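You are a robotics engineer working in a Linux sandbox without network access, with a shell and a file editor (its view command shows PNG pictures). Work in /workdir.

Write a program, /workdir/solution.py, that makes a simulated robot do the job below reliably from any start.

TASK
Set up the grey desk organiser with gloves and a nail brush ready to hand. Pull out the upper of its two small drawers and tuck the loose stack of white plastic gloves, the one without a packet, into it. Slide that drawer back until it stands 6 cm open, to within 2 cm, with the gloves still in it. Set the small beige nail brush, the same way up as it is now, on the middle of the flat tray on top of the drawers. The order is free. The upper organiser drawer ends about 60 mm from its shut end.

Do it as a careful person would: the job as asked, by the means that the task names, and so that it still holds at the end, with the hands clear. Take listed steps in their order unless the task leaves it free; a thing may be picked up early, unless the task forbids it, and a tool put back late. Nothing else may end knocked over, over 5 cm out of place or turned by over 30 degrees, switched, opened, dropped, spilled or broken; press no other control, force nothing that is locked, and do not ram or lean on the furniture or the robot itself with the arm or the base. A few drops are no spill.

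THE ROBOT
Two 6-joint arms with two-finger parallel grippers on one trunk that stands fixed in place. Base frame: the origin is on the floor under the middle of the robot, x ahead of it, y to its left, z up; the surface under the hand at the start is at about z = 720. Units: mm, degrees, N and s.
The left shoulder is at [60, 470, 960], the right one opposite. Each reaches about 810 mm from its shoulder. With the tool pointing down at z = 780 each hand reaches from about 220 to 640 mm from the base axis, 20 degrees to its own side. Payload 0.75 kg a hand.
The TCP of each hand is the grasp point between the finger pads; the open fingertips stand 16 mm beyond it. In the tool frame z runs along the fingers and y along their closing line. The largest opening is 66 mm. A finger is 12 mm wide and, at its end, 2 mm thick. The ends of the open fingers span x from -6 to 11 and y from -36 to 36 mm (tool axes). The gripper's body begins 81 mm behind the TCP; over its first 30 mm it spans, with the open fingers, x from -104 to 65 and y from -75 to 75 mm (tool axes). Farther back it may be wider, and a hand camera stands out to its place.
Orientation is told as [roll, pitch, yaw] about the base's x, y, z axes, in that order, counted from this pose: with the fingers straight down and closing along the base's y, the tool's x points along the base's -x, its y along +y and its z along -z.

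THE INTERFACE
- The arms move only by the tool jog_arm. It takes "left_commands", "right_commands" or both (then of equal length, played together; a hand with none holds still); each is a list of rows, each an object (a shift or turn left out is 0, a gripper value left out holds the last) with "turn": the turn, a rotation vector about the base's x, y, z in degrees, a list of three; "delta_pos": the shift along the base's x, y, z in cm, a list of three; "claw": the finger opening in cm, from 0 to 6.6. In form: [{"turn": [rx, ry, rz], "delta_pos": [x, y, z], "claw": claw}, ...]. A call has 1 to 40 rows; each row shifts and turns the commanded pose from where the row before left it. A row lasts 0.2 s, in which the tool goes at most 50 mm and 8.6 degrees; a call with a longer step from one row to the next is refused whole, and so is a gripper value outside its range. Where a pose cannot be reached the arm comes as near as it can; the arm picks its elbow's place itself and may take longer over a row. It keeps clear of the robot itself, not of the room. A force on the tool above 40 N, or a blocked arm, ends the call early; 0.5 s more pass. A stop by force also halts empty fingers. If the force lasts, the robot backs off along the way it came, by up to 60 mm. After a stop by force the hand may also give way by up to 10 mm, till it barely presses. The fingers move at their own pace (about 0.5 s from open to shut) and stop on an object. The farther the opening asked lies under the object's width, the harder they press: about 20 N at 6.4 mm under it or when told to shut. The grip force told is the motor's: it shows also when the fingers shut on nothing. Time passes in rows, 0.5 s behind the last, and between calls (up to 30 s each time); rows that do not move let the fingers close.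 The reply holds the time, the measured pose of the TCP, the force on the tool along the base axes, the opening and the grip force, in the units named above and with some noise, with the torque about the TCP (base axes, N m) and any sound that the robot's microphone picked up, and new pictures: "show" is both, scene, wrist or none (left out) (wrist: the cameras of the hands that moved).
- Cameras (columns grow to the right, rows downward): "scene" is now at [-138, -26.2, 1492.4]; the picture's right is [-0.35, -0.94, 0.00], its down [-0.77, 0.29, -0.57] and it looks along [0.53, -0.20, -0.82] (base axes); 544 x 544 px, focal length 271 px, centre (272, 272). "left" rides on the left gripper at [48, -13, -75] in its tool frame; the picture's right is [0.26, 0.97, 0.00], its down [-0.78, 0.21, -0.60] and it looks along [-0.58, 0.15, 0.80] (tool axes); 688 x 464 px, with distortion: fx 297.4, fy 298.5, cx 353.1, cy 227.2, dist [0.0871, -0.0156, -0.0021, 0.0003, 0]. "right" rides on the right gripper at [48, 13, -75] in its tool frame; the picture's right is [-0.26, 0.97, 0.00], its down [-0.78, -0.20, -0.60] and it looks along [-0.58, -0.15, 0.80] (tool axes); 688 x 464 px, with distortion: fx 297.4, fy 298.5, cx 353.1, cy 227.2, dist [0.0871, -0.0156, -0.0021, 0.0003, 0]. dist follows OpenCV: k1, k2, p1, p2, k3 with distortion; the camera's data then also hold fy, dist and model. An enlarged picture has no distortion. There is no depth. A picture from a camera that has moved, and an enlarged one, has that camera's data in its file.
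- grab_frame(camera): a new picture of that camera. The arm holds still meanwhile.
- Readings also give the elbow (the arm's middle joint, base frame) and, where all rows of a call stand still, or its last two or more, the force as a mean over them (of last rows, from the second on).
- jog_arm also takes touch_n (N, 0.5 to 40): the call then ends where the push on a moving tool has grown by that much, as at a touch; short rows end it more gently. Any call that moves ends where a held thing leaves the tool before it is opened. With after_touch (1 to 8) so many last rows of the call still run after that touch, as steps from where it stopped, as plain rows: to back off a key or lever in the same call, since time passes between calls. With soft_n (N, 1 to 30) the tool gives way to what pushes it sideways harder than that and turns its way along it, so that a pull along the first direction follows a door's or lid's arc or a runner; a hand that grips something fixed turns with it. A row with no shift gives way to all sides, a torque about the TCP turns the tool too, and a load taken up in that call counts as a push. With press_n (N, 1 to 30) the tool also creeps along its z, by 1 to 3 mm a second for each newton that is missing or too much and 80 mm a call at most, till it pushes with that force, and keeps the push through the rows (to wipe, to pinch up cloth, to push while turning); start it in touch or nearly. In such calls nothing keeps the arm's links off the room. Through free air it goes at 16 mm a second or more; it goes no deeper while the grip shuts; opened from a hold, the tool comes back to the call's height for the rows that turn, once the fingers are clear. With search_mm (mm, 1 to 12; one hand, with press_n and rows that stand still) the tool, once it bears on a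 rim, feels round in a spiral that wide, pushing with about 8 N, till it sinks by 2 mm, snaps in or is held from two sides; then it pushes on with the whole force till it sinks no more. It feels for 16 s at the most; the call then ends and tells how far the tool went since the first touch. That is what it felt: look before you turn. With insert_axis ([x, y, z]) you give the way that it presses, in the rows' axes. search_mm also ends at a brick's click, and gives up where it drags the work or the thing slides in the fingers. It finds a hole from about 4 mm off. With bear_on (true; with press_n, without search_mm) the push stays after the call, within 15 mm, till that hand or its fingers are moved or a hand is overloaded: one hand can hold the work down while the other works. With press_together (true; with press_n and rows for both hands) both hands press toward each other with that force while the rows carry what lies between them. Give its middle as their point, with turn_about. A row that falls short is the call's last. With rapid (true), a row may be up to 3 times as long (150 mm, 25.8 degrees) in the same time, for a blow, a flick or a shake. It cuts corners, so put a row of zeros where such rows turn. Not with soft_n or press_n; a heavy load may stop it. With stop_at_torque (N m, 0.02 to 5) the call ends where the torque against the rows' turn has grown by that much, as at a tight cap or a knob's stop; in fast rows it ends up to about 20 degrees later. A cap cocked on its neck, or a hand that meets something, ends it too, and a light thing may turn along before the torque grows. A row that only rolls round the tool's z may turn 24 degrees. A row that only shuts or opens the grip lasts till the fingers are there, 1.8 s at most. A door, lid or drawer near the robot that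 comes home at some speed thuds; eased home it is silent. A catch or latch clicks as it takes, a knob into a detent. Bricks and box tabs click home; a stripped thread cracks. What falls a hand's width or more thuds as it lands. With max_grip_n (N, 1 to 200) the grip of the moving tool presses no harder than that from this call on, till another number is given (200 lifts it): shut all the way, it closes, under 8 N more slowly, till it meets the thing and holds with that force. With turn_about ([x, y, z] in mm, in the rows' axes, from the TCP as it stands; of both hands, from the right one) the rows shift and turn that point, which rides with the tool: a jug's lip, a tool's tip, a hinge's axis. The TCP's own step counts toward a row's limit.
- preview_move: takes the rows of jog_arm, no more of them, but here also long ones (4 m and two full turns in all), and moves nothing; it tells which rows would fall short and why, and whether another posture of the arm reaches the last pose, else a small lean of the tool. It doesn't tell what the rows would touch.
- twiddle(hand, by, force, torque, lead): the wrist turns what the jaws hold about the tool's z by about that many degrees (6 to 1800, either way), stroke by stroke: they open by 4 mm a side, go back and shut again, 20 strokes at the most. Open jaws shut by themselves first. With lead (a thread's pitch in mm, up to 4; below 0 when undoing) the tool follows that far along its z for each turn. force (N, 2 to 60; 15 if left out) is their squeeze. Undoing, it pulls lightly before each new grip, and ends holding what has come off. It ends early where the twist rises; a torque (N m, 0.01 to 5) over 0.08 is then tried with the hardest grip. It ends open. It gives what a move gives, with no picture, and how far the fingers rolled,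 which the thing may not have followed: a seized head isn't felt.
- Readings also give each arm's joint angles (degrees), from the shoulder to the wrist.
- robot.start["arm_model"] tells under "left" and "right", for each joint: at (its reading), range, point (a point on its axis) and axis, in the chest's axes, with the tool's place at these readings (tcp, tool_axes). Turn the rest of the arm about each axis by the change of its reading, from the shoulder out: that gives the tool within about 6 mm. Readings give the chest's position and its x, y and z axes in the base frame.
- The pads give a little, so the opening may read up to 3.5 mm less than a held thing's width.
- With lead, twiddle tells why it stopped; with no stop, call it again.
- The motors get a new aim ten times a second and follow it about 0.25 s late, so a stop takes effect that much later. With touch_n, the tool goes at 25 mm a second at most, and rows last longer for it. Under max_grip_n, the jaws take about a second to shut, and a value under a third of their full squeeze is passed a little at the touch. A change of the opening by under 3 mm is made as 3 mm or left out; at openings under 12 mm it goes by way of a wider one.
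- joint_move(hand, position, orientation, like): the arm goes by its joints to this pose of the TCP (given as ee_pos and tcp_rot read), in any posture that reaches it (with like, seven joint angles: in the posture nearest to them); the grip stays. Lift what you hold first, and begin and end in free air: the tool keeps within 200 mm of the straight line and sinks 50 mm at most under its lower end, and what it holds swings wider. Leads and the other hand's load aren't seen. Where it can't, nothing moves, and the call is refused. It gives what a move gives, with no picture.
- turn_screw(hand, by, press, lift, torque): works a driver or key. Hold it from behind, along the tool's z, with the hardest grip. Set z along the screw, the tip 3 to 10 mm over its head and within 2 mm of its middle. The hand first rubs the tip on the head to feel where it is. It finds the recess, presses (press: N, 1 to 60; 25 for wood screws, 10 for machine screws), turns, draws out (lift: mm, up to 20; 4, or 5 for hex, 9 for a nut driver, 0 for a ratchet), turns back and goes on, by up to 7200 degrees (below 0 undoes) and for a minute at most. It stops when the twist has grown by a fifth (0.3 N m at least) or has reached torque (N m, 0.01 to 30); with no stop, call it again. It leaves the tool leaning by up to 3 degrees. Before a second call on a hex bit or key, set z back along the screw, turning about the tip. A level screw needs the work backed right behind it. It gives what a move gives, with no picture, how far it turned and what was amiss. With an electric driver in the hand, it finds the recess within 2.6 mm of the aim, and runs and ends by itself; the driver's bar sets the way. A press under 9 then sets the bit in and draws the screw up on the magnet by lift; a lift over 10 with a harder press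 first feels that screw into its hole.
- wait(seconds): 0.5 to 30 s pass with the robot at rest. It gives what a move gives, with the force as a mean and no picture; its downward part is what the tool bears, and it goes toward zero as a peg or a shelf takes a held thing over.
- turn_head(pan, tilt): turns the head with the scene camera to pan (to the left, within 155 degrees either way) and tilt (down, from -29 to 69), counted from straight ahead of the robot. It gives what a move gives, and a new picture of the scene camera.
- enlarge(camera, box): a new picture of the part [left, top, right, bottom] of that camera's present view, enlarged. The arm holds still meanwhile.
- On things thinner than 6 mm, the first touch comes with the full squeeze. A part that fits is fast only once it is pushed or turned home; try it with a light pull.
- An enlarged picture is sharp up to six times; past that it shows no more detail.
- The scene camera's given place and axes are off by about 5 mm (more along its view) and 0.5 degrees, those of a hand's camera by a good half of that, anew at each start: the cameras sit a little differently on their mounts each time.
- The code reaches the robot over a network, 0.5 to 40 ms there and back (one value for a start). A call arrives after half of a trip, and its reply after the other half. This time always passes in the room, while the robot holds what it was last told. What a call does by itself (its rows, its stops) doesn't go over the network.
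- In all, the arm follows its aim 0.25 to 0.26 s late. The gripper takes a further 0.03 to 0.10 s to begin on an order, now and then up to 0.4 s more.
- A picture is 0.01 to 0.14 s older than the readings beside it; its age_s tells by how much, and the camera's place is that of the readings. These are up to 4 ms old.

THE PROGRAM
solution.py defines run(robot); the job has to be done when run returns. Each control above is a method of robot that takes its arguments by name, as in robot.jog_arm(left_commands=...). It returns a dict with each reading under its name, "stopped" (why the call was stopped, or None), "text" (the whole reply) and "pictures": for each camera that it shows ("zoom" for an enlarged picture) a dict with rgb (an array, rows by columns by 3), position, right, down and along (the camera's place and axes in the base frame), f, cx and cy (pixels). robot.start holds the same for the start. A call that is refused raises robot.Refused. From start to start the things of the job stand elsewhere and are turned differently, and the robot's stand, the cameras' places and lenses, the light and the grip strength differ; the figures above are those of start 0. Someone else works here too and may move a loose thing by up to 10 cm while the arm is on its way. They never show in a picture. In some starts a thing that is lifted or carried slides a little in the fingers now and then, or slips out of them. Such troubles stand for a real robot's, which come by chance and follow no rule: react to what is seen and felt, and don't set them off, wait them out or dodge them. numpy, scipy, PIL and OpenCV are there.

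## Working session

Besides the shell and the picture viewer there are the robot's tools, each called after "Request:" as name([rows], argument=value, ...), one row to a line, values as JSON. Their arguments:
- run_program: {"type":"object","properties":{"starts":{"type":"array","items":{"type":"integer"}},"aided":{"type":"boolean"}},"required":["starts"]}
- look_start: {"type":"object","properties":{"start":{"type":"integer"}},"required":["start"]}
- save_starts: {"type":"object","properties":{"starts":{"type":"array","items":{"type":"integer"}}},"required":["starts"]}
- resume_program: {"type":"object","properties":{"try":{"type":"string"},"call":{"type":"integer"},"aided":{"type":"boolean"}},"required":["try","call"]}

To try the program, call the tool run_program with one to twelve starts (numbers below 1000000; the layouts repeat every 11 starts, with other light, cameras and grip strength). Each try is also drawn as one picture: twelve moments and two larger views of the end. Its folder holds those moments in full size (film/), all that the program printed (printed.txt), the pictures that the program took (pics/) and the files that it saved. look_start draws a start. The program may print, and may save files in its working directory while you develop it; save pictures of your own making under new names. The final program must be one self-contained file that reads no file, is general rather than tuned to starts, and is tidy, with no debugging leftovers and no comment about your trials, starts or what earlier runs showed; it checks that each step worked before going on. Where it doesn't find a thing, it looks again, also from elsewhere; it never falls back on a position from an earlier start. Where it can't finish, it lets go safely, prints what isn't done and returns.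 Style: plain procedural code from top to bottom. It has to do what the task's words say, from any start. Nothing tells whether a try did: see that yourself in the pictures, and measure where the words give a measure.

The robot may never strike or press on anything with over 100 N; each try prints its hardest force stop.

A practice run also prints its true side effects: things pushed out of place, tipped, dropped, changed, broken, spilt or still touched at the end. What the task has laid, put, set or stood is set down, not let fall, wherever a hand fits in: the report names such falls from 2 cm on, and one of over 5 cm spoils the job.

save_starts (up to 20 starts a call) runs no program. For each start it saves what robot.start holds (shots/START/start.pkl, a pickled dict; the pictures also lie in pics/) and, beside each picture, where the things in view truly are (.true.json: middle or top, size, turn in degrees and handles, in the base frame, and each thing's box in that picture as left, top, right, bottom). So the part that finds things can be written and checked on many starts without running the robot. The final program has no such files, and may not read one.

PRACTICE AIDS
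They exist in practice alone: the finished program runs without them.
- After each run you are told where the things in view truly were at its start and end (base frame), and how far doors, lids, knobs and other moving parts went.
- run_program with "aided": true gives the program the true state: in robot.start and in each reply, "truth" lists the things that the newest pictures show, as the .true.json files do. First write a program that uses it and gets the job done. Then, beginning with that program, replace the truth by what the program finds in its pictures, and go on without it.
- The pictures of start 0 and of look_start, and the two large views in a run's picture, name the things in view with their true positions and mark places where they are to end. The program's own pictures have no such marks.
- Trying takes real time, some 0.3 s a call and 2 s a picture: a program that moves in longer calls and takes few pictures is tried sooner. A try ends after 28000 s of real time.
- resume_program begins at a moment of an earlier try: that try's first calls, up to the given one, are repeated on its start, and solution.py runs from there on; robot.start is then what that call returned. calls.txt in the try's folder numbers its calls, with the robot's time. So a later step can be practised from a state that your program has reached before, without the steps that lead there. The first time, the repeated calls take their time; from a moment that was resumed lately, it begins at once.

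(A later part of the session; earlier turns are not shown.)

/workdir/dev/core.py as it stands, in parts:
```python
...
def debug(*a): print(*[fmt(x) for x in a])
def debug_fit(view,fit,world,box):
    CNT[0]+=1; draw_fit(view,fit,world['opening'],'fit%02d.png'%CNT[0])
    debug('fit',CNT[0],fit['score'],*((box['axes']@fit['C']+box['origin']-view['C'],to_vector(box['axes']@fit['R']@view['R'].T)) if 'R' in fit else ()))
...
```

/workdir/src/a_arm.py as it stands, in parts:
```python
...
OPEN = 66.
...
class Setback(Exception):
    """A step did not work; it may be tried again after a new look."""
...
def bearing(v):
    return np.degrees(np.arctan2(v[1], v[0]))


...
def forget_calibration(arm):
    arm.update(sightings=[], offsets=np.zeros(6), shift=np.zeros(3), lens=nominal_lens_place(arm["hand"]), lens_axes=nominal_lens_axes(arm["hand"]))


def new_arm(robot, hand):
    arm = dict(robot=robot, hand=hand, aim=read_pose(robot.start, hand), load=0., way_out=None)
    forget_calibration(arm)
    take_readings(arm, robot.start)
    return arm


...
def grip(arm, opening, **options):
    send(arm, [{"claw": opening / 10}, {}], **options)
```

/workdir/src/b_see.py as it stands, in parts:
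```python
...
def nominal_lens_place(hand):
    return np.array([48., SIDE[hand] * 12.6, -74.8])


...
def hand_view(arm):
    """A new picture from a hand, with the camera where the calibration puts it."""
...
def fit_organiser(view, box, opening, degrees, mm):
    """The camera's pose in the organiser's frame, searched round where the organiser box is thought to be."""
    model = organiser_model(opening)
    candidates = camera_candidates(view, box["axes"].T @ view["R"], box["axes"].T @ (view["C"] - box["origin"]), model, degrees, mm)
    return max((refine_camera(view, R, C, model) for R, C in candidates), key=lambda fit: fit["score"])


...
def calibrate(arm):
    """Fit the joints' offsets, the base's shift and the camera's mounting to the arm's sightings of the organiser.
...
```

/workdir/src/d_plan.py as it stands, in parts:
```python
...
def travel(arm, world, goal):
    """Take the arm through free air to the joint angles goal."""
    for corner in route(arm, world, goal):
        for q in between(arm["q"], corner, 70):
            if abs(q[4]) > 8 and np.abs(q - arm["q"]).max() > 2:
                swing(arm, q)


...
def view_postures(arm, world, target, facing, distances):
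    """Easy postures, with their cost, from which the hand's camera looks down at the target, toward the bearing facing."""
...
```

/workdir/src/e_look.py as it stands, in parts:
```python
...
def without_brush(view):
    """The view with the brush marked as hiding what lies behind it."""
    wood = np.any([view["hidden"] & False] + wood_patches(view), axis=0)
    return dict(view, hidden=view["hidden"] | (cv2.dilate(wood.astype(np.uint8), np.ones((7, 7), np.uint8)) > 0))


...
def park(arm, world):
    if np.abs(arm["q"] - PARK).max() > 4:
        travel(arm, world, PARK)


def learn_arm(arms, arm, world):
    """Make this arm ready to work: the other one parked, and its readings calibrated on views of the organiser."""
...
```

```bash
cd /workdir; cat src/e_look.py src/f_brush.py
```

```text
# ---------------------------------------------------------------- looking round

PANS = (0, -40, 40)


def overview(robot, pan):
    view = make_view(robot.turn_head(pan=pan, tilt=50)["pictures"]["scene"])
    view.update(hidden=plate_mask(view), pan=pan)
    return view


def zoom(robot, scene, point, half):
    """An enlarged part of the scene camera's view, half mm to each side of a point."""
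    size = np.array(scene["grey"].shape[::-1])
    half = min(half * scene["K"][0, 0] / ((point - scene["C"]) @ scene["R"][:, 2]), size.min() / 2 - 2)
    middle = np.clip(pixels_of(scene, point), half + 1, size - half - 1)
    view = make_view(robot.enlarge(camera="scene", box=[int(c) for c in (*(middle - half), *(middle + half))])["pictures"]["zoom"])
    view["hidden"] = plate_mask(view)
    return view


def without_brush(view):
    """The view with the brush marked as hiding what lies behind it."""
    wood = np.any([view["hidden"] & False] + wood_patches(view), axis=0)
    return dict(view, hidden=view["hidden"] | (cv2.dilate(wood.astype(np.uint8), np.ones((7, 7), np.uint8)) > 0))


def organiser_near(robot, world, scene, guess):
    """Take the organiser's place and opening into the world, if it stands near the guess."""
    close = zoom(robot, scene, at(guess, 40, -70, 50), 270)
    clear = without_brush(close)
    box, score = settle_organiser(clear, guess, world["opening"])
    if score < .35:
        return False
    opening = drawer_opening(clear, *camera_in(box, close))
    if abs(opening - world["opening"]) > 3:
        box, score = settle_organiser(clear, box, opening)
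        opening = drawer_opening(clear, *camera_in(box, close))
    if score < .5:
        return False
    world.update(box=box, opening=opening, scene=scene, close=close)
    return True


def find_organiser(robot, world):
    for pan in sorted(PANS, key=lambda pan: pan != world["scene"]["pan"]):
        scene = overview(robot, pan)
        if world["box"] and organiser_near(robot, world, scene, world["box"]):
            return
        if any(organiser_near(robot, world, scene, guess) for guess in organiser_guesses(scene, world["opening"])):
            return
    raise Setback("the organiser is not in sight")


def in_box(box, point):
    return box["axes"].T @ (point - box["origin"])


def brush_in(view, world):
    """The brush, on the organiser's tray or on the table."""
    brush = see_brush(view, TABLE + TRAY_MIDDLE[2])
    if brush and (np.abs(in_box(world["box"], brush["place"]) - TRAY_MIDDLE)[:2] < [92, 55]).all():
        return brush
    return see_brush(view, TABLE)


def brush_from_head(robot, world, scene):
    for wood in wood_patches(scene)[:3]:
        spot = on_level(scene, np.argwhere(wood).mean(0)[::-1], TABLE + 30)
        brush = brush_in(zoom(robot, scene, spot, 130), world) if np.linalg.norm(spot[:2]) < 1000 else None
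        if brush:
            return brush


def gloves_in(view, world, margin=15):
    return see_gloves(view, plate_mask(view) | organiser_mask(view, world["box"], world["opening"], margin))


def gloves_from_head(robot, world, scene):
    gloves = gloves_in(scene, world)
    return gloves and gloves_in(zoom(robot, scene, gloves["place"], 190), world)


def search(robot, arms, world, from_head, from_hand):
    """Look for a thing that the head didn't see: to the sides, then with the hands along the mounting plate."""
    try:
        for pan in PANS:
            found = from_head(robot, world, overview(robot, pan)) if pan != world["scene"]["pan"] else None
            if found:
                return found
    finally:
        world["scene"] = overview(robot, world["scene"]["pan"])
    for hand, y in (("right", -430), ("right", -150), ("left", 150), ("left", 430)):
        arm = arms[hand]
        learn_arm(arms, arm, world)
        postures = view_postures(arm, world, np.array([PLATE_EDGE + 40, y, TABLE]), 180, (280, 340))
        if postures:
            travel(arm, world, min(postures, key=lambda choice: choice[0] + abs(wrap(bearing(gaze_of(arm, choice[1])) - 180)) / 20)[1])
            found = from_hand(hand_view(arm), world)
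            if found and abs(found["place"][1] - y) < 200 and abs(found["place"][1]) < PLATE_HALF:
                return found


def gaze_of(arm, q):
    return true_pose(arm, q)[1] @ arm["lens_axes"][:, 2]


def bare_spots(world, radius):
    """Places on the table with nothing on it within the radius."""
    scene = world["scene"]
    table, angles = table_grey(scene, ~scene["hidden"]), np.radians(np.arange(0, 360, 15))
    disc = np.vstack([r * np.c_[np.cos(angles), np.sin(angles), 0 * angles] for r in np.linspace(0, radius, 8)])
    spots = [np.array([x, y, TABLE]) for x in range(300, 480, 30) for y in range(-500, 501, 40)]
    return [spot for spot in spots if look_up(scene["grey"], pixels_of(scene, spot + disc)).max() < 1.75 * table + 10]


def park(arm, world):
    if np.abs(arm["q"] - PARK).max() > 4:
        travel(arm, world, PARK)


def learn_arm(arms, arm, world):
    """Make this arm ready to work: the other one parked, and its readings calibrated on views of the organiser."""
    for other in arms.values():
        if other is not arm:
            park(other, world)
    if len(arm["sightings"]) >= 3:
        return
    box, tried = world["box"], []
    postures = view_postures(arm, world, at(box, 40, -50, 70), bearing(box["axes"][:, 0]), (280, 360, 440, 520))
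    grip(arm, OPEN)
    while postures and len(tried) < 7:
        postures.sort(key=lambda choice: choice[0] + np.abs(choice[1] - arm["q"]).max() / 100
                      - 4 * min([1] + [np.linalg.norm(np.clip(choice[1] - q, -45, 45)) / 75 for q in tried]))
        tried.append(postures.pop(0)[1])
        travel(arm, world, tried[-1])
        view = hand_view(arm)
        lens, quality = lens_place_by_fingers(view, arm["hand"], arm["width"])
        if quality > .5:
            arm["lens_places"].append(lens)
        place_camera(view, arm)
        fit = fit_organiser(without_brush(view), box, world["opening"], *((4., 15.) if arm["sightings"] else (8., 25.)))
        debug_fit(view, fit, world, box)
        if fit["score"] > .5:
            arm["sightings"].append((view["q"], fit, box))
            misfit = calibrate(arm)
            debug("calibrated", arm["hand"], misfit, arm["offsets"], arm["shift"])
            if misfit > 4:
                break
            if len(arm["sightings"]) >= 3:
                return
    arm.update(sightings=[], offsets=np.zeros(6), shift=np.zeros(3))
    raise Setback("the %s hand's views of the organiser don't agree" % arm["hand"])


def organiser_from_hand(arm, world):
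    """The organiser as it lies from this hand, right here."""
    view = without_brush(hand_view(arm))
    fit = fit_organiser(view, world["box"], world["opening"], 2.5, 8.)
    debug_fit(view, fit, world, world["box"])
    if fit["score"] < .45:
        raise Setback("the organiser is not where it was")
    axes = view["R"] @ fit["R"].T
    return dict(origin=view["C"] - axes @ fit["C"], axes=axes)


# ---------------------------------------------------------------- moving the brush

PAD = np.array([4., 0., 0.])      # the middle of the finger pads, in the tool frame
AJAR = 56.


def work_room(world):
    return obstacles(dict(world, brush=None))


def raised(pose, height):
    return pose[0] + height * UP, pose[1], False


def brush_grasps():
    """Ways to hold the brush across its width: a cost, the place held and the tool's axes, in the brush's frame."""
    for lean in (0, 12, 24, 36, 48):
        for heading in (0, 180):
            for roll in (0, 180) if lean else (0,):
                for short in (0, 22):
                    yield (lean / 45) ** 2 + short / 22, rot_z(heading) @ [-short, 0, 25], tool_axes(heading, lean, roll)


def hand_on_brush(brush, grasp, skew=0.):
    """The tool's pose for a grasp. Fingers that come skewed turn the brush square to them as they shut."""
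    R = rot_z(brush["yaw"] + skew) @ grasp[2]
    return brush["place"] + rot_z(brush["yaw"]) @ grasp[1] - R @ PAD, R, True


def plan_pick(arm, room, brush, grasp):
    """The cost, the joint angles for a first look, and the skew."""
    best = np.inf, None, 0
    for skew in (0, -15, 15):
        if best[0] > abs(skew) / 10:
            hold = hand_on_brush(brush, grasp, skew)
            cost, q = plan(arm, room, [looking_at(arm, brush["place"] + 30 * UP, hold[1], 190), raised(hold, 50), hold, raised(hold, 75)], AJAR)
            best = min(best, (cost + abs(skew) / 10, q, skew), key=lambda choice: choice[0])
    return best


def plan_put(arm, room, target, grasp):
    hold = hand_on_brush(target, grasp)
    return plan(arm, room, [raised(hold, 60), hold], AJAR)


def carries(arms, room, brush, targets):
    """Every way for one arm to carry the brush to one of the targets: (cost, arm, grasp, target)."""
    for arm in arms.values():
        for grasp in brush_grasps():
            cost = grasp[0] + plan_pick(arm, room, brush, grasp)[0]
            if np.isfinite(cost):
                for target in targets:
                    yield cost + target["cost"] + plan_put(arm, room, target, grasp)[0], arm, grasp, target


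def plan_brush(arms, world):
    """The next carry: to the tray, or else to a spot on the table from which the tray can be reached."""
    room, box = work_room(world), world["box"]
    tray = [dict(place=at(box, *TRAY_MIDDLE), yaw=bearing(box["axes"][:, 0]) + flip + turn, cost=(turn / 25) ** 2)
            for turn in (0, -12, 12, -24, 24, -36, 36) for flip in (0, 180)]
    direct = min(carries(arms, room, world["brush"], tray), key=lambda choice: choice[0], default=(np.inf,))
    if direct[0] < 7:
        return direct
    puts = [(grasp[0] + min(target["cost"] + plan_put(arm, room, target, grasp)[0] for target in tray), arm, grasp)
            for arm in arms.values() for grasp in brush_grasps()]
    puts, relays = [put for put in puts if put[0] < 7], []
    for spot in sorted(bare_spots(world, 95), key=lambda spot: np.linalg.norm(spot - [340, 0, TABLE]))[:16]:
        for yaw in range(0, 180, 30):
            relay = dict(place=spot, yaw=yaw)
            cost = min([np.inf] + [cost + plan_pick(arm, room, relay, grasp)[0] for cost, arm, grasp in puts])
            relays += [dict(relay, yaw=yaw + flip, cost=cost + 4) for flip in (0, 180) if np.isfinite(cost)]
    return cheapest([direct, *carries(arms, room, world["brush"], relays)], "carry the brush to the tray")


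def brush_from_hand(arm, expected):
    """A closer look at the brush, which should be about where it was."""
    brush = see_brush(hand_view(arm), expected["place"][2])
    debug("brush from hand", brush, expected)
    if not brush or np.linalg.norm(brush["place"] - expected["place"]) > 25 or abs(wrap(brush["yaw"] - expected["yaw"], 180)) > 15:
        raise Setback("the brush is not where it was")
    return dict(brush, yaw=expected["yaw"] + wrap(brush["yaw"] - expected["yaw"], 180))


def brush_in_hand(arm, grasp):
    """The held brush's place and axes in the tool frame; it may have slid or tipped between the fingers."""
    view = hand_view(arm)
    if not 28 < arm["width"] < 42:
        raise Setback("the brush is not in the hand")
    view.update(R=arm["lens_axes"], C=arm["lens"])

    def pose_of(x):
        axes = rot_y(x[2]) @ grasp[2].T
        return PAD + [x[0], x[3], x[1]] - axes @ grasp[1], axes

    woods, starts = wood_patches(view), [np.array([0., 0., tip, 0.]) for tip in (0, -25, 25)]
    x, overlap = fit_brush(view, np.any(woods, axis=0), pose_of, starts, np.array([6., 4., 6., 1.])) if woods else (None, 0.)
    debug("in hand", x, overlap)
    return pose_of(x if overlap > .7 else starts[0])


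def hand_over_target(target, held, R):
    """The tool's place, with the axes R, at which the held brush just stands on the target."""
    place, axes = R @ held[0], R @ held[1]
    corners = np.array([(x, y, 0) for x in (-40, 40) for y in (-13, 13)]) @ axes.T
    return target["place"] - place - corners[:, 2].min() * UP


def set_brush_down(arm, world, grasp, target):
    cost, q = cheapest([plan_put(arm, work_room(world), target, grasp)], "set the brush down")
    travel(arm, world, q)
    R = hand_on_brush(target, grasp)[1]
    p = hand_over_target(target, brush_in_hand(arm, grasp), R)
    arm["way_out"] = (AJAR, p + 60 * UP, R)
    reach(arm, p + 14 * UP, R, 12, within=2.5)
    glide(arm, p - 2 * UP, R, 3)
    debug_truth(arm, "down")
    leave(arm)


def leave(arm):
    """Let go, and draw the hand back from its work."""
    if arm["way_out"]:
        (opening, p, R), arm["way_out"] = arm["way_out"], None
        grip(arm, opening)
        arm["load"] = 0.
        glide(arm, p, R, 10)


def move_brush(arms, world):
    cost, arm, grasp, target = plan_brush(arms, world)
    debug("brush plan", cost, arm["hand"], grasp, target)
    learn_arm(arms, arm, world)
    grip(arm, OPEN)
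    _, q, skew = cheapest([plan_pick(arm, work_room(world), world["brush"], grasp)], "pick up the brush")
    travel(arm, world, q)
    brush = brush_from_hand(arm, world["brush"])
    reach(arm, *raised(hand_on_brush(brush, grasp, skew), 50)[:2], within=3)
    brush = brush_from_hand(arm, brush)
    p, R, _ = hand_on_brush(brush, grasp, skew)
    grip(arm, AJAR)
    arm["way_out"] = (AJAR, p + 60 * UP, R)
    reach(arm, p, R, 8, within=2, tries=2)
    grip(arm, 0)
    debug_truth(arm, "gripped")
    if not 28 < arm["width"] < 42:
        raise Setback("the fingers missed the brush")
    world["brush"] = None
    arm.update(way_out=None, load=50.)
    glide(arm, p + 75 * UP, R, 10)
    set_brush_down(arm, world, grasp, target)
```

```bash
cd /workdir; cat src/g_drawer.py src/h_gloves.py src/i_run.py; cat dev/lay.py dev/t5.py
```

```text
# ---------------------------------------------------------------- moving the drawer

WIDE_OPEN, GOAL_OPENING, FIRST_PULL = 136., 60., 50.


def tip_at(box, u, v, w, R, touching=True):
    """The pose with the fingertips at a place in the organiser's frame, and the axes R in that frame."""
    return at(box, u, v, w) - box["axes"] @ R @ FINGERTIP, box["axes"] @ R, touching


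def lip_poses(box, opening, R, deeper):
    """In front of the drawer's lip, on it, pulled out, and clear of it again."""
    u = -opening - 1.5 - 5 * abs(R[0, 0]) + deeper
    return [tip_at(box, u + back, 0, LIP_HEIGHT, R) for back in (-50, 0, -FIRST_PULL, -FIRST_PULL - 22)]


def pull_by_lip(arms, world):
    """Pinch the thin lip at the drawer's top and draw it out far enough for the fingers to get in behind its front."""
    room, choices = work_room(world), []
    for arm in arms.values():
        for heading in range(-40, 41, 10):
            for lean in (74, 80, 86):
                for roll in (90, -90):
                    R = tool_axes(heading, lean, roll)
                    cost, q = plan(arm, room, lip_poses(world["box"], world["opening"], R, 0), 16)
                    askance = abs(bearing(R @ arm["lens_axes"][:, 2]))
                    choices.append((cost + (heading / 25) ** 2 + ((86 - lean) / 10) ** 2 + (askance / 35) ** 2 + unfamiliar(arm), arm, R))
    cost, arm, R = cheapest(choices, "pinch the drawer's lip")
    debug("lip plan", cost, arm["hand"], R[:, 2])
    learn_arm(arms, arm, world)
    poses = lip_poses(world["box"], world["opening"], R, 0)
    grip(arm, OPEN)
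    travel(arm, world, cheapest([plan(arm, room, [raised(poses[0], 45)] + poses, 16)], "pinch the drawer's lip")[1])
    reach(arm, *poses[0][:2], within=3)
    box = organiser_from_hand(arm, world)
    grip(arm, 16)
    poses = lip_poses(box, world["opening"], R, world["missed_lips"])
    world["missed_lips"] += 1
    arm["way_out"] = (16, *poses[0][:2])
    reach(arm, poses[1][0] - 14 * box["axes"][:, 0], poses[1][1], 10, within=1)
    glide(arm, *poses[1][:2], 3)
    grip(arm, 0)
    debug_truth(arm, "lip")
    arm["way_out"] = (16, *poses[3][:2])
    glide(arm, *poses[2][:2], 5)
    debug_truth(arm, "pulled")
    leave(arm)
    world["opening"] += FIRST_PULL
    glide(arm, *raised(poses[3], 50)[:2])


def unfamiliar(arm):
    return 0. if arm["sightings"] else 1.


def slide_poses(box, opening, goal, R):
    """Shut fingers over the drawer's front, beside it, at the goal and clear again: inside to pull, outside to push."""
    way = np.sign(opening - goal)
    edges = np.array([(x + t * dx, s * (2 + t * 11), -29 * t) for t in np.linspace(0, 1, 15) for x, dx in ((-5, -6), (5, 6)) for s in (1, -1)]) @ R.T
    stand_off = (way * edges[edges[:, 2] < 13, 0]).max() + (LIP_DEPTH if way > 0 else 2)
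    start, end = -opening - way * (stand_off + 12), -goal - way * stand_off
    return [tip_at(box, u, 0, w, R) for u, w in ((start, 150), (start, 88), (end, 88), (end - way * 6, 88), (end - way * 6, 150))]


def slide_drawer(arms, world, goal):
    room, choices = work_room(world), []
    for arm in arms.values():
        for lean in (0, 12, 24):
            for heading in range(-90, 91, 30) if lean else [0]:
                for roll in range(0, 360, 45):
                    R = tool_axes(heading, lean, roll)
                    cost = plan(arm, room, slide_poses(world["box"], world["opening"], goal, R), 0)[0]
                    choices.append((cost + (lean / 18) ** 2 + unfamiliar(arm), arm, R))
    cost, arm, R = cheapest(choices, "slide the drawer")
    debug("slide plan", cost, arm["hand"], R[:, 2])
    learn_arm(arms, arm, world)
    over, beside, end, clear, above = poses = slide_poses(world["box"], world["opening"], goal, R)
    grip(arm, 0)
    travel(arm, world, cheapest([plan(arm, room, poses, 0)], "slide the drawer")[1])
    reach(arm, *over[:2], within=3)
    arm["way_out"] = (0, *over[:2])
    reach(arm, *beside[:2], 10, within=2, tries=2)
    arm["way_out"] = (0, *above[:2])
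    glide(arm, *end[:2], 5)
    debug_truth(arm, "slid")
    world["opening"] = goal
    glide(arm, *clear[:2], 5)
    leave(arm)


# ---------------------------------------------------------------- moving the gloves
# Pinched from above, the stack folds into a ridge along the tool's x and hangs down on both sides of it.

HANG = 105.


def pinch_pose(point, R):
    return point - R @ FINGERTIP, R, True


def plan_pinch(arm, room, point, R, then):
    pinch = pinch_pose(point, R)
    return plan(arm, room, [looking_at(arm, point, R, 240), raised(pinch, 40), pinch] + then, OPEN)


def tuck_poses(world, R):
    u = -world["opening"] / 2 + 2
    return [tip_at(world["box"], u, 0, w, R) for w in (DRAWER_RIM + HANG - 8, DRAWER_FLOOR + 15)]


def plan_tuck(arm, world, lean, roll):
    """The best axes, in the organiser's frame, for lowering the ridge into the drawer lengthwise."""
    room, choices = obstacles(dict(world, opening=0.)), []
    for flip in (0, 180):
        for turn in (0, -10, 10, -20, 20):
            for tip in (0, -10, 10, -20, 20):
                R = rot_z(flip + turn) @ rot_x(tip) @ tool_axes(0, lean, roll)
                cost, q = plan(arm, room, tuck_poses(world, R), 30)
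                choices.append((cost + (turn / 15) ** 2 + (tip / 15) ** 2, q, R))
    return min(choices, key=lambda choice: choice[0])


def holds(arms, world):
    """The ways in which an arm can hold the gloves for the drawer: (cost, arm, lean, roll)."""
    found = [(plan_tuck(arm, world, lean, roll)[0] + (lean / 22) ** 2 + unfamiliar(arm), arm, lean, roll)
             for arm in arms.values() for lean in (0, 12, 24, 36) for roll in ((0, 180) if lean else (0,))]
    return [hold for hold in found if np.isfinite(hold[0])]


def pinches(world, gloves, ways):
    """Every way to pinch the gloves in their middle, the ridge along a side: (cost, arm, lean, roll, axes)."""
    room = obstacles(world)
    for cost, arm, lean, roll in ways:
        for side in range(0, 360, 90 if gloves["square"] else 180):
            for turn in (0, -12, 12):
                R = tool_axes(gloves["yaw"] + side + turn, lean, roll)
                lifted = raised(pinch_pose(gloves["place"], R), HANG + 15)
                yield cost + (turn / 12) ** 2 + plan_pinch(arm, room, gloves["place"], R, [lifted])[0], arm, lean, roll, R


def gloves_from_hand(arm, world):
    """A closer look at the gloves, which should be about where they were."""
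    gloves = gloves_in(hand_view(arm), world, 8)
    debug("gloves from hand", gloves and (gloves["place"], gloves["area"], gloves["yaw"], gloves["edged"]), world["gloves"]["place"])
    if not gloves or np.linalg.norm(gloves["place"] - world["gloves"]["place"]) > 35:
        world["gloves"] = None
        raise Setback("the gloves are not where they were")
    return gloves


def pinch_gloves(arm, point, R):
    p = pinch_pose(point, R)[0]
    reach(arm, p + 40 * UP, R, within=4)
    arm["way_out"] = (OPEN, p + 50 * UP, R)
    reach(arm, p + 8 * UP, R, 10, within=2, tries=2)
    send(arm, [{}] * 10, press_n=5, insert_axis=[0, 0, -1])
    debug_truth(arm, "pressed")
    send(arm, [{"claw": 0}] + [{}] * 5, press_n=5, insert_axis=[0, 0, -1])
    debug_truth(arm, "pinched")
    arm["aim"] = forward(arm["hand"], arm["q"] + sag_and_friction(arm, arm["q"])[0])
    arm["aim"] = arm["aim"][0] - 7 * UP, arm["aim"][1]
    if arm["width"] < 2:
        raise Setback("the fingers missed the gloves")
    return p


def drag_gloves(arms, world, ways):
    """Draw gloves that lie under the mounting plate, or too far off, to a bare spot from which they can be taken."""
    gloves, room = world["gloves"], obstacles(world)
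    front = gloves["outline"][gloves["outline"][:, 0].argmax()]
    middle = np.r_[min(gloves["place"][0], front[0] - 80), gloves["place"][1:]]
    spots = sorted(bare_spots(world, 70), key=lambda spot: np.linalg.norm(spot - middle))
    spots = [spot for spot in spots[:40] if any(pinch[0] < 6 for pinch in pinches(world, dict(gloves, place=spot + 3 * UP), ways))][:4]
    choices = []
    for share in (0, .3, .5, .65):
        point = gloves["place"] + share * np.r_[front - gloves["place"][:2], 0]
        for arm in arms.values():
            for lean in (0, 15, 30, 45):
                for heading in range(0, 360, 30):
                    for roll in (0, 180) if lean else (0,):
                        R = tool_axes(heading, lean, roll)
                        if np.isfinite(plan_pinch(arm, room, point, R, [])[0]):
                            for spot in spots:
                                shift = (spot - middle) * [1, 1, 0]
                                cost, q = plan_pinch(arm, room, point, R, [pinch_pose(point + shift + h * UP, R) for h in (8, 60)])
                                choices.append((cost + (lean / 30) ** 2 + (share / .4) ** 2 + np.linalg.norm(shift) / 100, arm, q, point, R, shift))
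    cost, arm, q, point, R, shift = cheapest(choices, "get at the gloves")
    debug("drag plan", cost, arm["hand"], point, R[:, 2], shift)
    learn_arm(arms, arm, world)
    grip(arm, OPEN)
    travel(arm, world, q)
    gloves_from_hand(arm, world)
    p = pinch_gloves(arm, point, R)
    world["gloves"] = None
    arm["way_out"] = (OPEN, p + shift + 60 * UP, R)
    glide(arm, p + 8 * UP, R, 5)
    glide(arm, p + shift + 8 * UP, R, 10)
    debug_truth(arm, "dragged")
    leave(arm)


def move_gloves(arms, world):
    """The next step with the gloves: within reach, then the drawer wide open, then in."""
    gloves = world["gloves"]
    ways = holds(arms, dict(world, opening=WIDE_OPEN))
    best = min(pinches(dict(world, opening=WIDE_OPEN), gloves, ways), key=lambda choice: choice[0], default=(np.inf,))
    half_hidden = gloves["area"] < 13000 and gloves["outline"][:, 0].min() < PLATE_EDGE + 70
    if half_hidden or best[0] > 14:
        drag_gloves(arms, world, ways)
    elif world["opening"] < 30:
        pull_by_lip(arms, world)
    elif world["opening"] < WIDE_OPEN - 9:
        slide_drawer(arms, world, WIDE_OPEN)
    else:
        tuck_gloves(arms, world, *best)


def tuck_gloves(arms, world, cost, arm, lean, roll, R):
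    debug("tuck plan", cost, arm["hand"], lean, roll, R[:, 2])
    learn_arm(arms, arm, world)
    room = obstacles(world)
    grip(arm, OPEN)
    travel(arm, world, cheapest([plan_pinch(arm, room, world["gloves"]["place"], R, [])], "pinch the gloves")[1])
    gloves = gloves_from_hand(arm, world)
    p = pinch_gloves(arm, gloves["place"], R)
    world["gloves"] = None
    arm.update(way_out=None, load=HANG)
    glide(arm, p + (HANG + 15) * UP, R, 10)
    cost, q, R = cheapest([plan_tuck(arm, world, lean, roll)], "reach into the drawer")
    over, inside = tuck_poses(world, R)
    travel(arm, world, q)
    reach(arm, *over[:2], within=3)
    debug_truth(arm, "over")
    if arm["width"] < 2:
        raise Setback("the gloves slipped out")
    arm["way_out"] = (30, *over[:2])
    glide(arm, *inside[:2], 8)
    debug_truth(arm, "inside")
    world["tucked"] = True
    leave(arm)


# ---------------------------------------------------------------- the job

def brush_is_set(world):
    return bool(world["brush"]) and np.linalg.norm(in_box(world["box"], world["brush"]["place"]) - TRAY_MIDDLE) < 12


def survey(robot, arms, world):
    """Take the hands out of the way and see how things stand."""
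    for arm in arms.values():
        leave(arm)
        park(arm, world)
        arm["load"] = 0.
    find_organiser(robot, world)
    world["brush"] = brush_from_head(robot, world, world["scene"])
    gloves = gloves_from_head(robot, world, world["scene"])
    if gloves or world["tucked"]:
        world.update(gloves=gloves, tucked=not gloves)
    debug_world(robot, world)


def run(robot):
    arms = {hand: new_arm(robot, hand) for hand in HANDS}
    world = dict(box=None, opening=0., brush=None, gloves=None, tucked=False, missed_lips=0, scene=dict(pan=0))
    for _ in range(14):
        try:
            survey(robot, arms, world)
            if not brush_is_set(world):
                world["brush"] = world["brush"] or search(robot, arms, world, brush_from_head, brush_in)
                if not world["brush"]:
                    raise Setback("the brush is not in sight")
                move_brush(arms, world)
            elif not world["tucked"]:
                world["gloves"] = world["gloves"] or search(robot, arms, world, gloves_from_head, gloves_in)
                if not world["gloves"]:
                    raise Setback("the gloves are not in sight")
                move_gloves(arms, world)
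            elif abs(world["opening"] - GOAL_OPENING) > 8:
                slide_drawer(arms, world, GOAL_OPENING)
            else:
                print("Done.")
                return
        except (Setback, robot.Refused) as setback:
            print("Setback:", setback)
    print("Not done.")
import sys; sys.path.insert(0,'/workdir/dev')
from core import *
def layout(k):
    D=pickle.load(open(f'/workdir/runs/018_start{22+k}/D.pkl','rb')); T=D['truth']; box=box_truth({'truth':T.values()})
    B=T['nail brush']; G=T.get("loose stack of plastic gloves",dict(centre=[132,-475,723]))
    world=dict(box=box,opening=0.,brush=dict(place=np.r_[B['centre'][:2],720.],yaw=B['yaw']))
    arms={h:dict(robot=None,hand=h,q=PARK.copy(),trim=np.zeros(6),offsets=np.zeros(6),shift=np.zeros(3),sightings=[],lens_places=[],load=0.,width=66.) for h in HANDS}
    for a in arms.values(): forget_calibration(a)
    return world,arms,G,D
from lay import *
import core
class Stop(Exception): pass
def stop(*a): raise Stop
core.learn_arm=stop
for k in range(11):
    world,arms,G,D=layout(k); box=world['box']; v=make_view(D['scene']); v['hidden']=plate_mask(v); world['scene']=v; world['missed_lips']=0
    world['gloves']=gloves_in(v,world) or gloves_in(D['wrist'][0],world)
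    print('layout',k)
    def do(f,*a):
        t=time.time()
        try: f(*a)
        except Stop: pass
        except Setback as e: print('SETBACK',e)
        if time.time()-t>1.5: print('    %.1fs'%(time.time()-t))
    c,a,g,t=plan_brush(arms,world); debug('  brush',c,a['hand'],g[2][:,2],g[2][2,0],g[1],plan_pick(a,work_room(world),world['brush'],g)[::2],t)
    if t['place'][2]<800:
        world['brush']=t; c,a,g,t=plan_brush(arms,world); debug('  brush',c,a['hand'],g[2][:,2],g[2][2,0],g[1],plan_pick(a,work_room(world),world['brush'],g)[::2],t)
    world['brush']=t
    for op in (0,50,136):
        world['opening']=op; do(move_gloves,arms,world)
        if k==6 and op==0: world['gloves'].update(place=np.array([330,-470,723.]),area=17000,square=True); do(move_gloves,arms,world)
    do(slide_drawer,arms,world,60)
```

```bash
cd /workdir; python - <<'E'
import re
s=open('src/e_look.py').read()
a=s.index('def learn_arm'); b=s.index('def organiser_from_hand')
new='''def learn_arm(arms, arm, world):
    """Make this arm ready to work: the other one parked, and its readings calibrated on views of the organiser."""
    for other in arms.values():
        if other is not arm:
            park(other, world)
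    if arm["sightings"]:
        return
    box, tried = world["box"], []
    postures = view_postures(arm, world, at(box, 40, -50, 70), bearing(box["axes"][:, 0]), (280, 360, 440, 520))
    postures = [(cost + arm["dice"].random(), q) for cost, q in postures]
    grip(arm, OPEN)
    try:
        while postures and len(tried) < 10:
            postures.sort(key=lambda choice: choice[0] + np.abs(choice[1] - arm["q"]).max() / 100
                          - 4 * min([1] + [np.linalg.norm(np.clip(choice[1] - q, -45, 45)) / 75 for q in tried]))
            tried.append(postures.pop(0)[1])
            travel(arm, world, tried[-1])
            view = hand_view(arm)
            fit = fit_organiser(without_brush(view), box, world["opening"], *((5., 18.) if len(arm["sightings"]) > 1 else (8., 25.)))
            debug_fit(view, fit, world, box)
            if fit["score"] > .55:
                arm["sightings"].append((view, fit, box))
                misfits = calibrate(arm)
                debug("calibrated", arm["hand"], misfits, arm["offsets"], arm["shift"], arm["lens"] - nominal_lens_place(arm["hand"]))
                if len(misfits) >= SIGHTINGS:
                    if misfits.max() < 4:
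                        return
                    del arm["sightings"][misfits.argmax()]
        raise Setback("the %s hand's views of the organiser don't agree" % arm["hand"])
    except Exception:
        forget_calibration(arm)
        raise


'''
s=s[:a]+new+s[b:]
s=s.replace('PANS = (0, -40, 40)\n','PANS = (0, -40, 40)\nSIGHTINGS = 5\n')
open('src/e_look.py','w').write(s)
s=open('src/a_arm.py').read()
s=s.replace('load=0., way_out=None)','load=0., way_out=None, dice=np.random.default_rng(0))')
open('src/a_arm.py','w').write(s)
E
ls runs/019*/ runs/019_start33/pics | head -120; cat runs/019_start33/out.txt | tail -60
```

```text
runs/019_start33/:
calls.txt
film
film.png
fit01.png
fit02.png
fit03.png
fit04.png
fit05.png
fit06.png
fit07.png
fit08.png
out.txt
pics
printed.txt
solution.py

runs/019_start33/pics:
000_left.json
000_left.png
000_right.json
000_right.png
000_scene.json
000_scene.png
007_scene.json
007_scene.png
008_zoom.json
008_zoom.png
009_zoom.json
009_zoom.png
010_zoom.json
010_zoom.png
018_left.json
018_left.png
023_left.json
023_left.png
027_left.json
027_left.png
031_left.json
031_left.png
035_left.json
035_left.png
041_left.json
041_left.png
045_left.json
045_left.png
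049_left.json
049_left.png
055_scene.json
055_scene.png
056_zoom.json
056_zoom.png
057_zoom.json
057_zoom.png
058_zoom.json
058_zoom.png
064_right.json
064_right.png
067_right.json
067_right.png
072_right.json
072_right.png
078_right.json
078_right.png
082_right.json
082_right.png
086_right.json
086_right.png
095_right.json
095_right.png
098_right.json
098_right.png
104_scene.json
104_scene.png
105_zoom.json
105_zoom.png
106_zoom.json
106_zoom.png
107_zoom.json
107_zoom.png
116_right.json
116_right.png
122_right.json
122_right.png
130_scene.json
130_scene.png
131_zoom.json
131_zoom.png
132_zoom.json
132_zoom.png
133_zoom.json
133_zoom.png
142_right.json
142_right.png
149_right.json
149_right.png
151_right.json
151_right.png
159_scene.json
159_scene.png
160_zoom.json
160_zoom.png
161_zoom.json
161_zoom.png
162_zoom.json
162_zoom.png
171_right.json
171_right.png
178_scene.json
178_scene.png
179_zoom.json
179_zoom.png
180_zoom.json
180_zoom.png
181_zoom.json
181_zoom.png
190_right.json
190_right.png
195_right.json
195_right.png
calibrated right 1.45 [-0.4,-0.2,0.2,-1.3,2.9,-1.5] [13.1,-0.2,-0.6]
fit 6 0.70 [-2.6,-4.4,0.4] [2.,0.5,1.3]
calibrated right 3.16 [0.4,0.1,0.1,-1.8,2.6,-0.2] [11.4,-5.6,1.3]
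brush from hand {place:[335.4,-18.8,720.] yaw:120.38 overlap:0.97} {place:[332.6,-20.3,720.] yaw:120.72 overlap:0.96}
brush from hand {place:[336.3,-20.8,720.] yaw:120.13 overlap:0.99} {place:[335.4,-18.8,720.] yaw:120.38 overlap:0.97}
gripped tip [333.,-16.9,730.9] w 34.80 F [-2.7,-3.7,6.2] q [51.,47.,82.,34.,43.,-90.]
    T desk ([550,-251,776] -90.00) upper(0.00) nail ([331,-10,737] 120.00 0) loose([279,-293,723] 726.00 [222,-226,722,219,-359,723,359,-349,723,339,-218,722])
in hand [-0.95,0.34,0.06,-0.76] 0.97
down tip [554.1,-170.3,837.1] w 34.80 F [3.7,2.8,9.3] q [37.,38.,78.,-18.,44.,49.]
    T desk ([550,-251,776] -90.00) upper(0.00) nail ([548,-161,843] 1.00 0) loose([279,-293,723] 726.00 [222,-226,722,219,-359,723,359,-349,723,339,-218,722])
WORLD [458.5,-172.2,720.] 0.25 op 0.00 brush ([90.5,0.3,106.] 0.28 0.93) gloves ([294.2,-300.8,723.] 17451.68 94.17) False
    t 123.9 upper(0.00) nail ([548,-161,843] 1.00 0) loose([279,-293,723] 726.00 [222,-226,722,219,-359,723,359,-349,723,339,-218,722])
lip plan 2.54 right [0.95,-0.17,-0.28]
fit 7 0.77 [-1.9,2.1,-0.8] [0.29,-0.27,0.26]
lip tip [458.2,-174.1,819.5] w 2.20 F [-8.1,-10.2,7.] q [61.,42.,109.,-97.,64.,60.]
    T desk ([552,-251,776] -91.00) upper(-0.00) nail ([551,-162,843] 0.00 0) loose([279,-293,723] 726.00 [222,-226,722,219,-359,723,359,-349,723,339,-218,722])
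Setback: the right arm was stopped: stopped in row 8 (right hand): the held thing left the tool; the commanded pose is now the measured one
WORLD [460.9,-172.,720.] -0.10 op 15.00 brush ([91.1,0.,106.] 180.26 0.93) gloves ([294.2,-300.8,723.] 17458.73 94.05) False
    t 153.8 upper(15.10) nail ([551,-162,843] 0.00 0) loose([279,-293,723] 726.00 [222,-226,722,219,-359,723,359,-349,723,339,-218,722])
lip plan 2.71 right [0.9,-0.33,-0.28]
fit 8 0.67 [-6.9,1.2,-6.5] [0.5,-2.4,0.6]
lip tip [451.8,-174.6,819.4] w 3.30 F [-6.3,-12.1,8.1] q [63.,44.,101.,-82.,69.,52.]
    T desk ([552,-252,776] -90.00) upper(6.40) nail ([551,-162,843] 0.00 0) loose([279,-293,723] 726.00 [222,-226,722,219,-359,723,359,-349,723,339,-218,722])
pulled tip [399.9,-174.7,819.9] w 3.30 F [6.8,10.8,-14.] q [69.,42.,106.,-78.,72.,55.]
    T desk ([551,-252,776] -90.00) upper(57.20) nail ([550,-162,843] 1.00 0) loose([279,-293,723] 726.00 [222,-226,722,219,-359,723,359,-349,723,339,-218,722])
WORLD [465.9,-172.,720.] -0.78 op 62.00 brush ([85.3,2.6,106.] 180.32 0.93) gloves ([294.2,-300.8,723.] 17457.16 94.05) False
    t 183.0 upper(57.30) nail ([550,-162,843] 1.00 0) loose([279,-293,723] 726.00 [222,-226,722,219,-359,723,359,-349,723,339,-218,722])
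slide plan 0.56 right [0.,0.,-1.]
slid tip [339.7,-170.8,808.7] w 0.00 F [12.7,11.7,-5.] q [48.,24.,105.,2.,48.,49.]
    T desk ([551,-252,776] -90.00) upper(131.50) nail ([550,-162,843] 1.00 0) loose([279,-293,723] 726.00 [222,-226,722,219,-359,723,359,-349,723,339,-218,722])
WORLD [462.7,-172.5,720.] -0.33 op 134.00 brush ([88.5,2.5,106.] 0.33 0.93) gloves ([293.2,-302.1,723.] 17093.39 93.91) False
    t 206.8 upper(132.10) nail ([550,-162,843] 1.00 0) loose([279,-293,723] 726.00 [222,-226,722,219,-359,723,359,-349,723,339,-218,722])
tuck plan 1.27 right 0 0 [0.,0.,-1.]
gloves from hand ([285.1,-299.6,723.] 19129.25 4.01 0.86) [293.2,-302.1,723.]
pressed tip [285.8,-300.2,725.9] w 65.90 F [-5.4,-6.,13.6] q [38.,21.,137.,2.,18.,125.]
    T desk ([551,-252,776] -90.00) upper(132.10) nail ([550,-162,843] 1.00 0) loose([279,-292,723] 726.00 [222,-226,722,220,-357,724,359,-348,724,339,-218,722])
pinched tip [286.9,-297.9,726.] w 7.80 F [-7.,-5.5,14.1] q [38.,21.,137.,2.,18.,125.]
    T desk ([551,-252,776] -90.00) upper(132.10) nail ([550,-162,843] 1.00 0) loose([301,-288,726] 752.00 [248,-222,722,249,-352,725,373,-310,747,365,-211,722])
over tip [397.9,-172.9,915.1] w 7.80 F [-11.,-10.9,-3.1] q [42.,21.,87.,2.,70.,43.]
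    T desk ([551,-252,776] -90.00) upper(132.10) nail ([550,-162,843] 1.00 0) loose([438,-168,868] 943.00 [514,-237,830,407,-206,860,427,-107,855,446,-191,833])
inside tip [397.5,-171.5,793.] w 7.80 F [2.7,2.2,5.6] q [42.,31.,95.,2.,51.,43.]
    T desk ([551,-252,776] -90.00) upper(132.10) nail ([550,-162,843] 1.00 0) loose([439,-164,817] 859.00 [497,-236,821,438,-192,787,443,-97,818,458,-193,835])
WORLD [460.8,-172.1,720.] -0.16 op 133.00 brush ([91.,1.9,106.] 180.39 0.92) gloves None True
    t 252.3 upper(132.20) nail ([550,-162,843] 1.00 0) loose([437,-167,816] 859.00 [497,-237,822,443,-198,787,441,-97,818,459,-192,836])
slide plan 0.56 right [0.,0.,-1.]
slid tip [385.1,-171.7,807.6] w 0.00 F [-13.5,-10.9,2.1] q [44.,29.,97.,2.,52.,-1.]
    T desk ([551,-252,776] -90.00) upper(58.10) nail ([550,-162,843] 1.00 0) loose([452,-166,816] 860.00 [495,-234,824,475,-186,787,439,-98,820,461,-189,835])
WORLD [460.,-172.4,720.] 0.04 op 0.00 brush ([91.8,1.8,106.] 0.42 0.91) gloves None True
    t 275.8 upper(57.60) nail ([550,-162,843] 1.00 0) loose([452,-166,816] 860.00 [495,-234,824,476,-186,787,439,-98,820,461,-189,835])
slide plan 2.78 right [0.,0.,-1.]
slid tip [422.9,-169.1,831.5] w 0.00 F [16.8,8.7,12.3] q [40.,27.,93.,1.,52.,131.]
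    T desk ([510,-239,778] -83.00) upper(68.70) nail ([508,-153,844] 5.00 1) loose([395,-168,815] 852.00 [450,-228,837,419,-193,788,380,-100,821,415,-188,838])
WORLD [406.6,-172.1,720.] 7.71 op 69.00 brush ([102.2,-4.5,106.] 4.86 0.93) gloves None True
    t 307.0 upper(70.10) nail ([507,-153,843] 5.00 0) loose([394,-166,814] 853.00 [454,-226,832,417,-194,788,373,-101,820,414,-186,834])
slide plan 0.56 right [0.,0.,-1.]
slid tip [330.2,-182.4,808.] w 0.00 F [-11.7,-11.,1.9] q [48.,22.,108.,2.,47.,-4.]
    T desk ([509,-238,776] -83.00) upper(61.00) nail ([507,-153,843] 5.00 0) loose([398,-165,814] 853.00 [453,-226,831,425,-187,787,373,-101,820,414,-185,834])
WORLD [406.9,-171.9,720.] 7.59 op 60.00 brush ([101.8,-4.3,106.] 5.15 0.94) gloves None True
    t 325.6 upper(60.80) nail ([507,-153,843] 5.00 0) loose([398,-165,814] 853.00 [453,-226,831,425,-187,787,373,-101,820,414,-185,834])
Done.
```

```bash
cd /workdir; ls runs/019_start33/pics/*.png | tail -22; cat runs/019_start33/printed.txt | tail -20; python dev/mont.py /tmp/m.png 2 0.8 1.0 runs/019_start33/pics/190_right.png runs/019_start33/pics/195_right.png runs/019_start33/pics/198_right.png runs/019_start33/pics/203_right.png 2>&1 | tail -1; cat dev/mont.py
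```

```text
runs/019_start33/pics/180_zoom.png
runs/019_start33/pics/181_zoom.png
runs/019_start33/pics/190_right.png
runs/019_start33/pics/195_right.png
runs/019_start33/pics/198_right.png
runs/019_start33/pics/205_right.png
runs/019_start33/pics/207_right.png
runs/019_start33/pics/213_scene.png
runs/019_start33/pics/214_zoom.png
runs/019_start33/pics/215_zoom.png
runs/019_start33/pics/224_right.png
runs/019_start33/pics/230_scene.png
runs/019_start33/pics/231_zoom.png
runs/019_start33/pics/232_zoom.png
runs/019_start33/pics/244_right.png
runs/019_start33/pics/253_scene.png
runs/019_start33/pics/254_zoom.png
runs/019_start33/pics/255_zoom.png
runs/019_start33/pics/263_right.png
runs/019_start33/pics/270_scene.png
runs/019_start33/pics/271_zoom.png
runs/019_start33/pics/272_zoom.png
TypeError: unsupported operand type(s) for /: 'NoneType' and 'float'
import sys,cv2,numpy as np
# usage: mont.py out cols gamma scale files...
out=sys.argv[1];cols=int(sys.argv[2]);g=float(sys.argv[3]);sc=float(sys.argv[4]);fs=sys.argv[5:]
ims=[]
for f in fs:
    im=cv2.imread(f); im=(255*(im/255.)**g).astype(np.uint8)
    im=cv2.resize(im,None,fx=sc,fy=sc,interpolation=cv2.INTER_AREA if sc<1 else cv2.INTER_CUBIC)
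    p=f.split('/'); cv2.putText(im,(p[-3]+' ' if len(p)>2 else '')+p[-1][:-4],(3,14),0,0.45,(0,255,255),1); ims.append(im)
H=max(i.shape[0] for i in ims);W=max(i.shape[1] for i in ims)
rows=(len(ims)+cols-1)//cols
M=np.zeros((rows*H,cols*W,3),np.uint8)
for k,i in enumerate(ims): M[k//cols*H:k//cols*H+i.shape[0],k%cols*W:k%cols*W+i.shape[1]]=i
cv2.imwrite(out,M)
```

```bash
cd /workdir; P=runs/019_start33/pics; python dev/mont.py /tmp/m.png 2 0.9 1.0 $P/190_right.png $P/195_right.png $P/198_right.png $P/205_right.png $P/207_right.png $P/214_zoom.png
```

```text
(no output)
```

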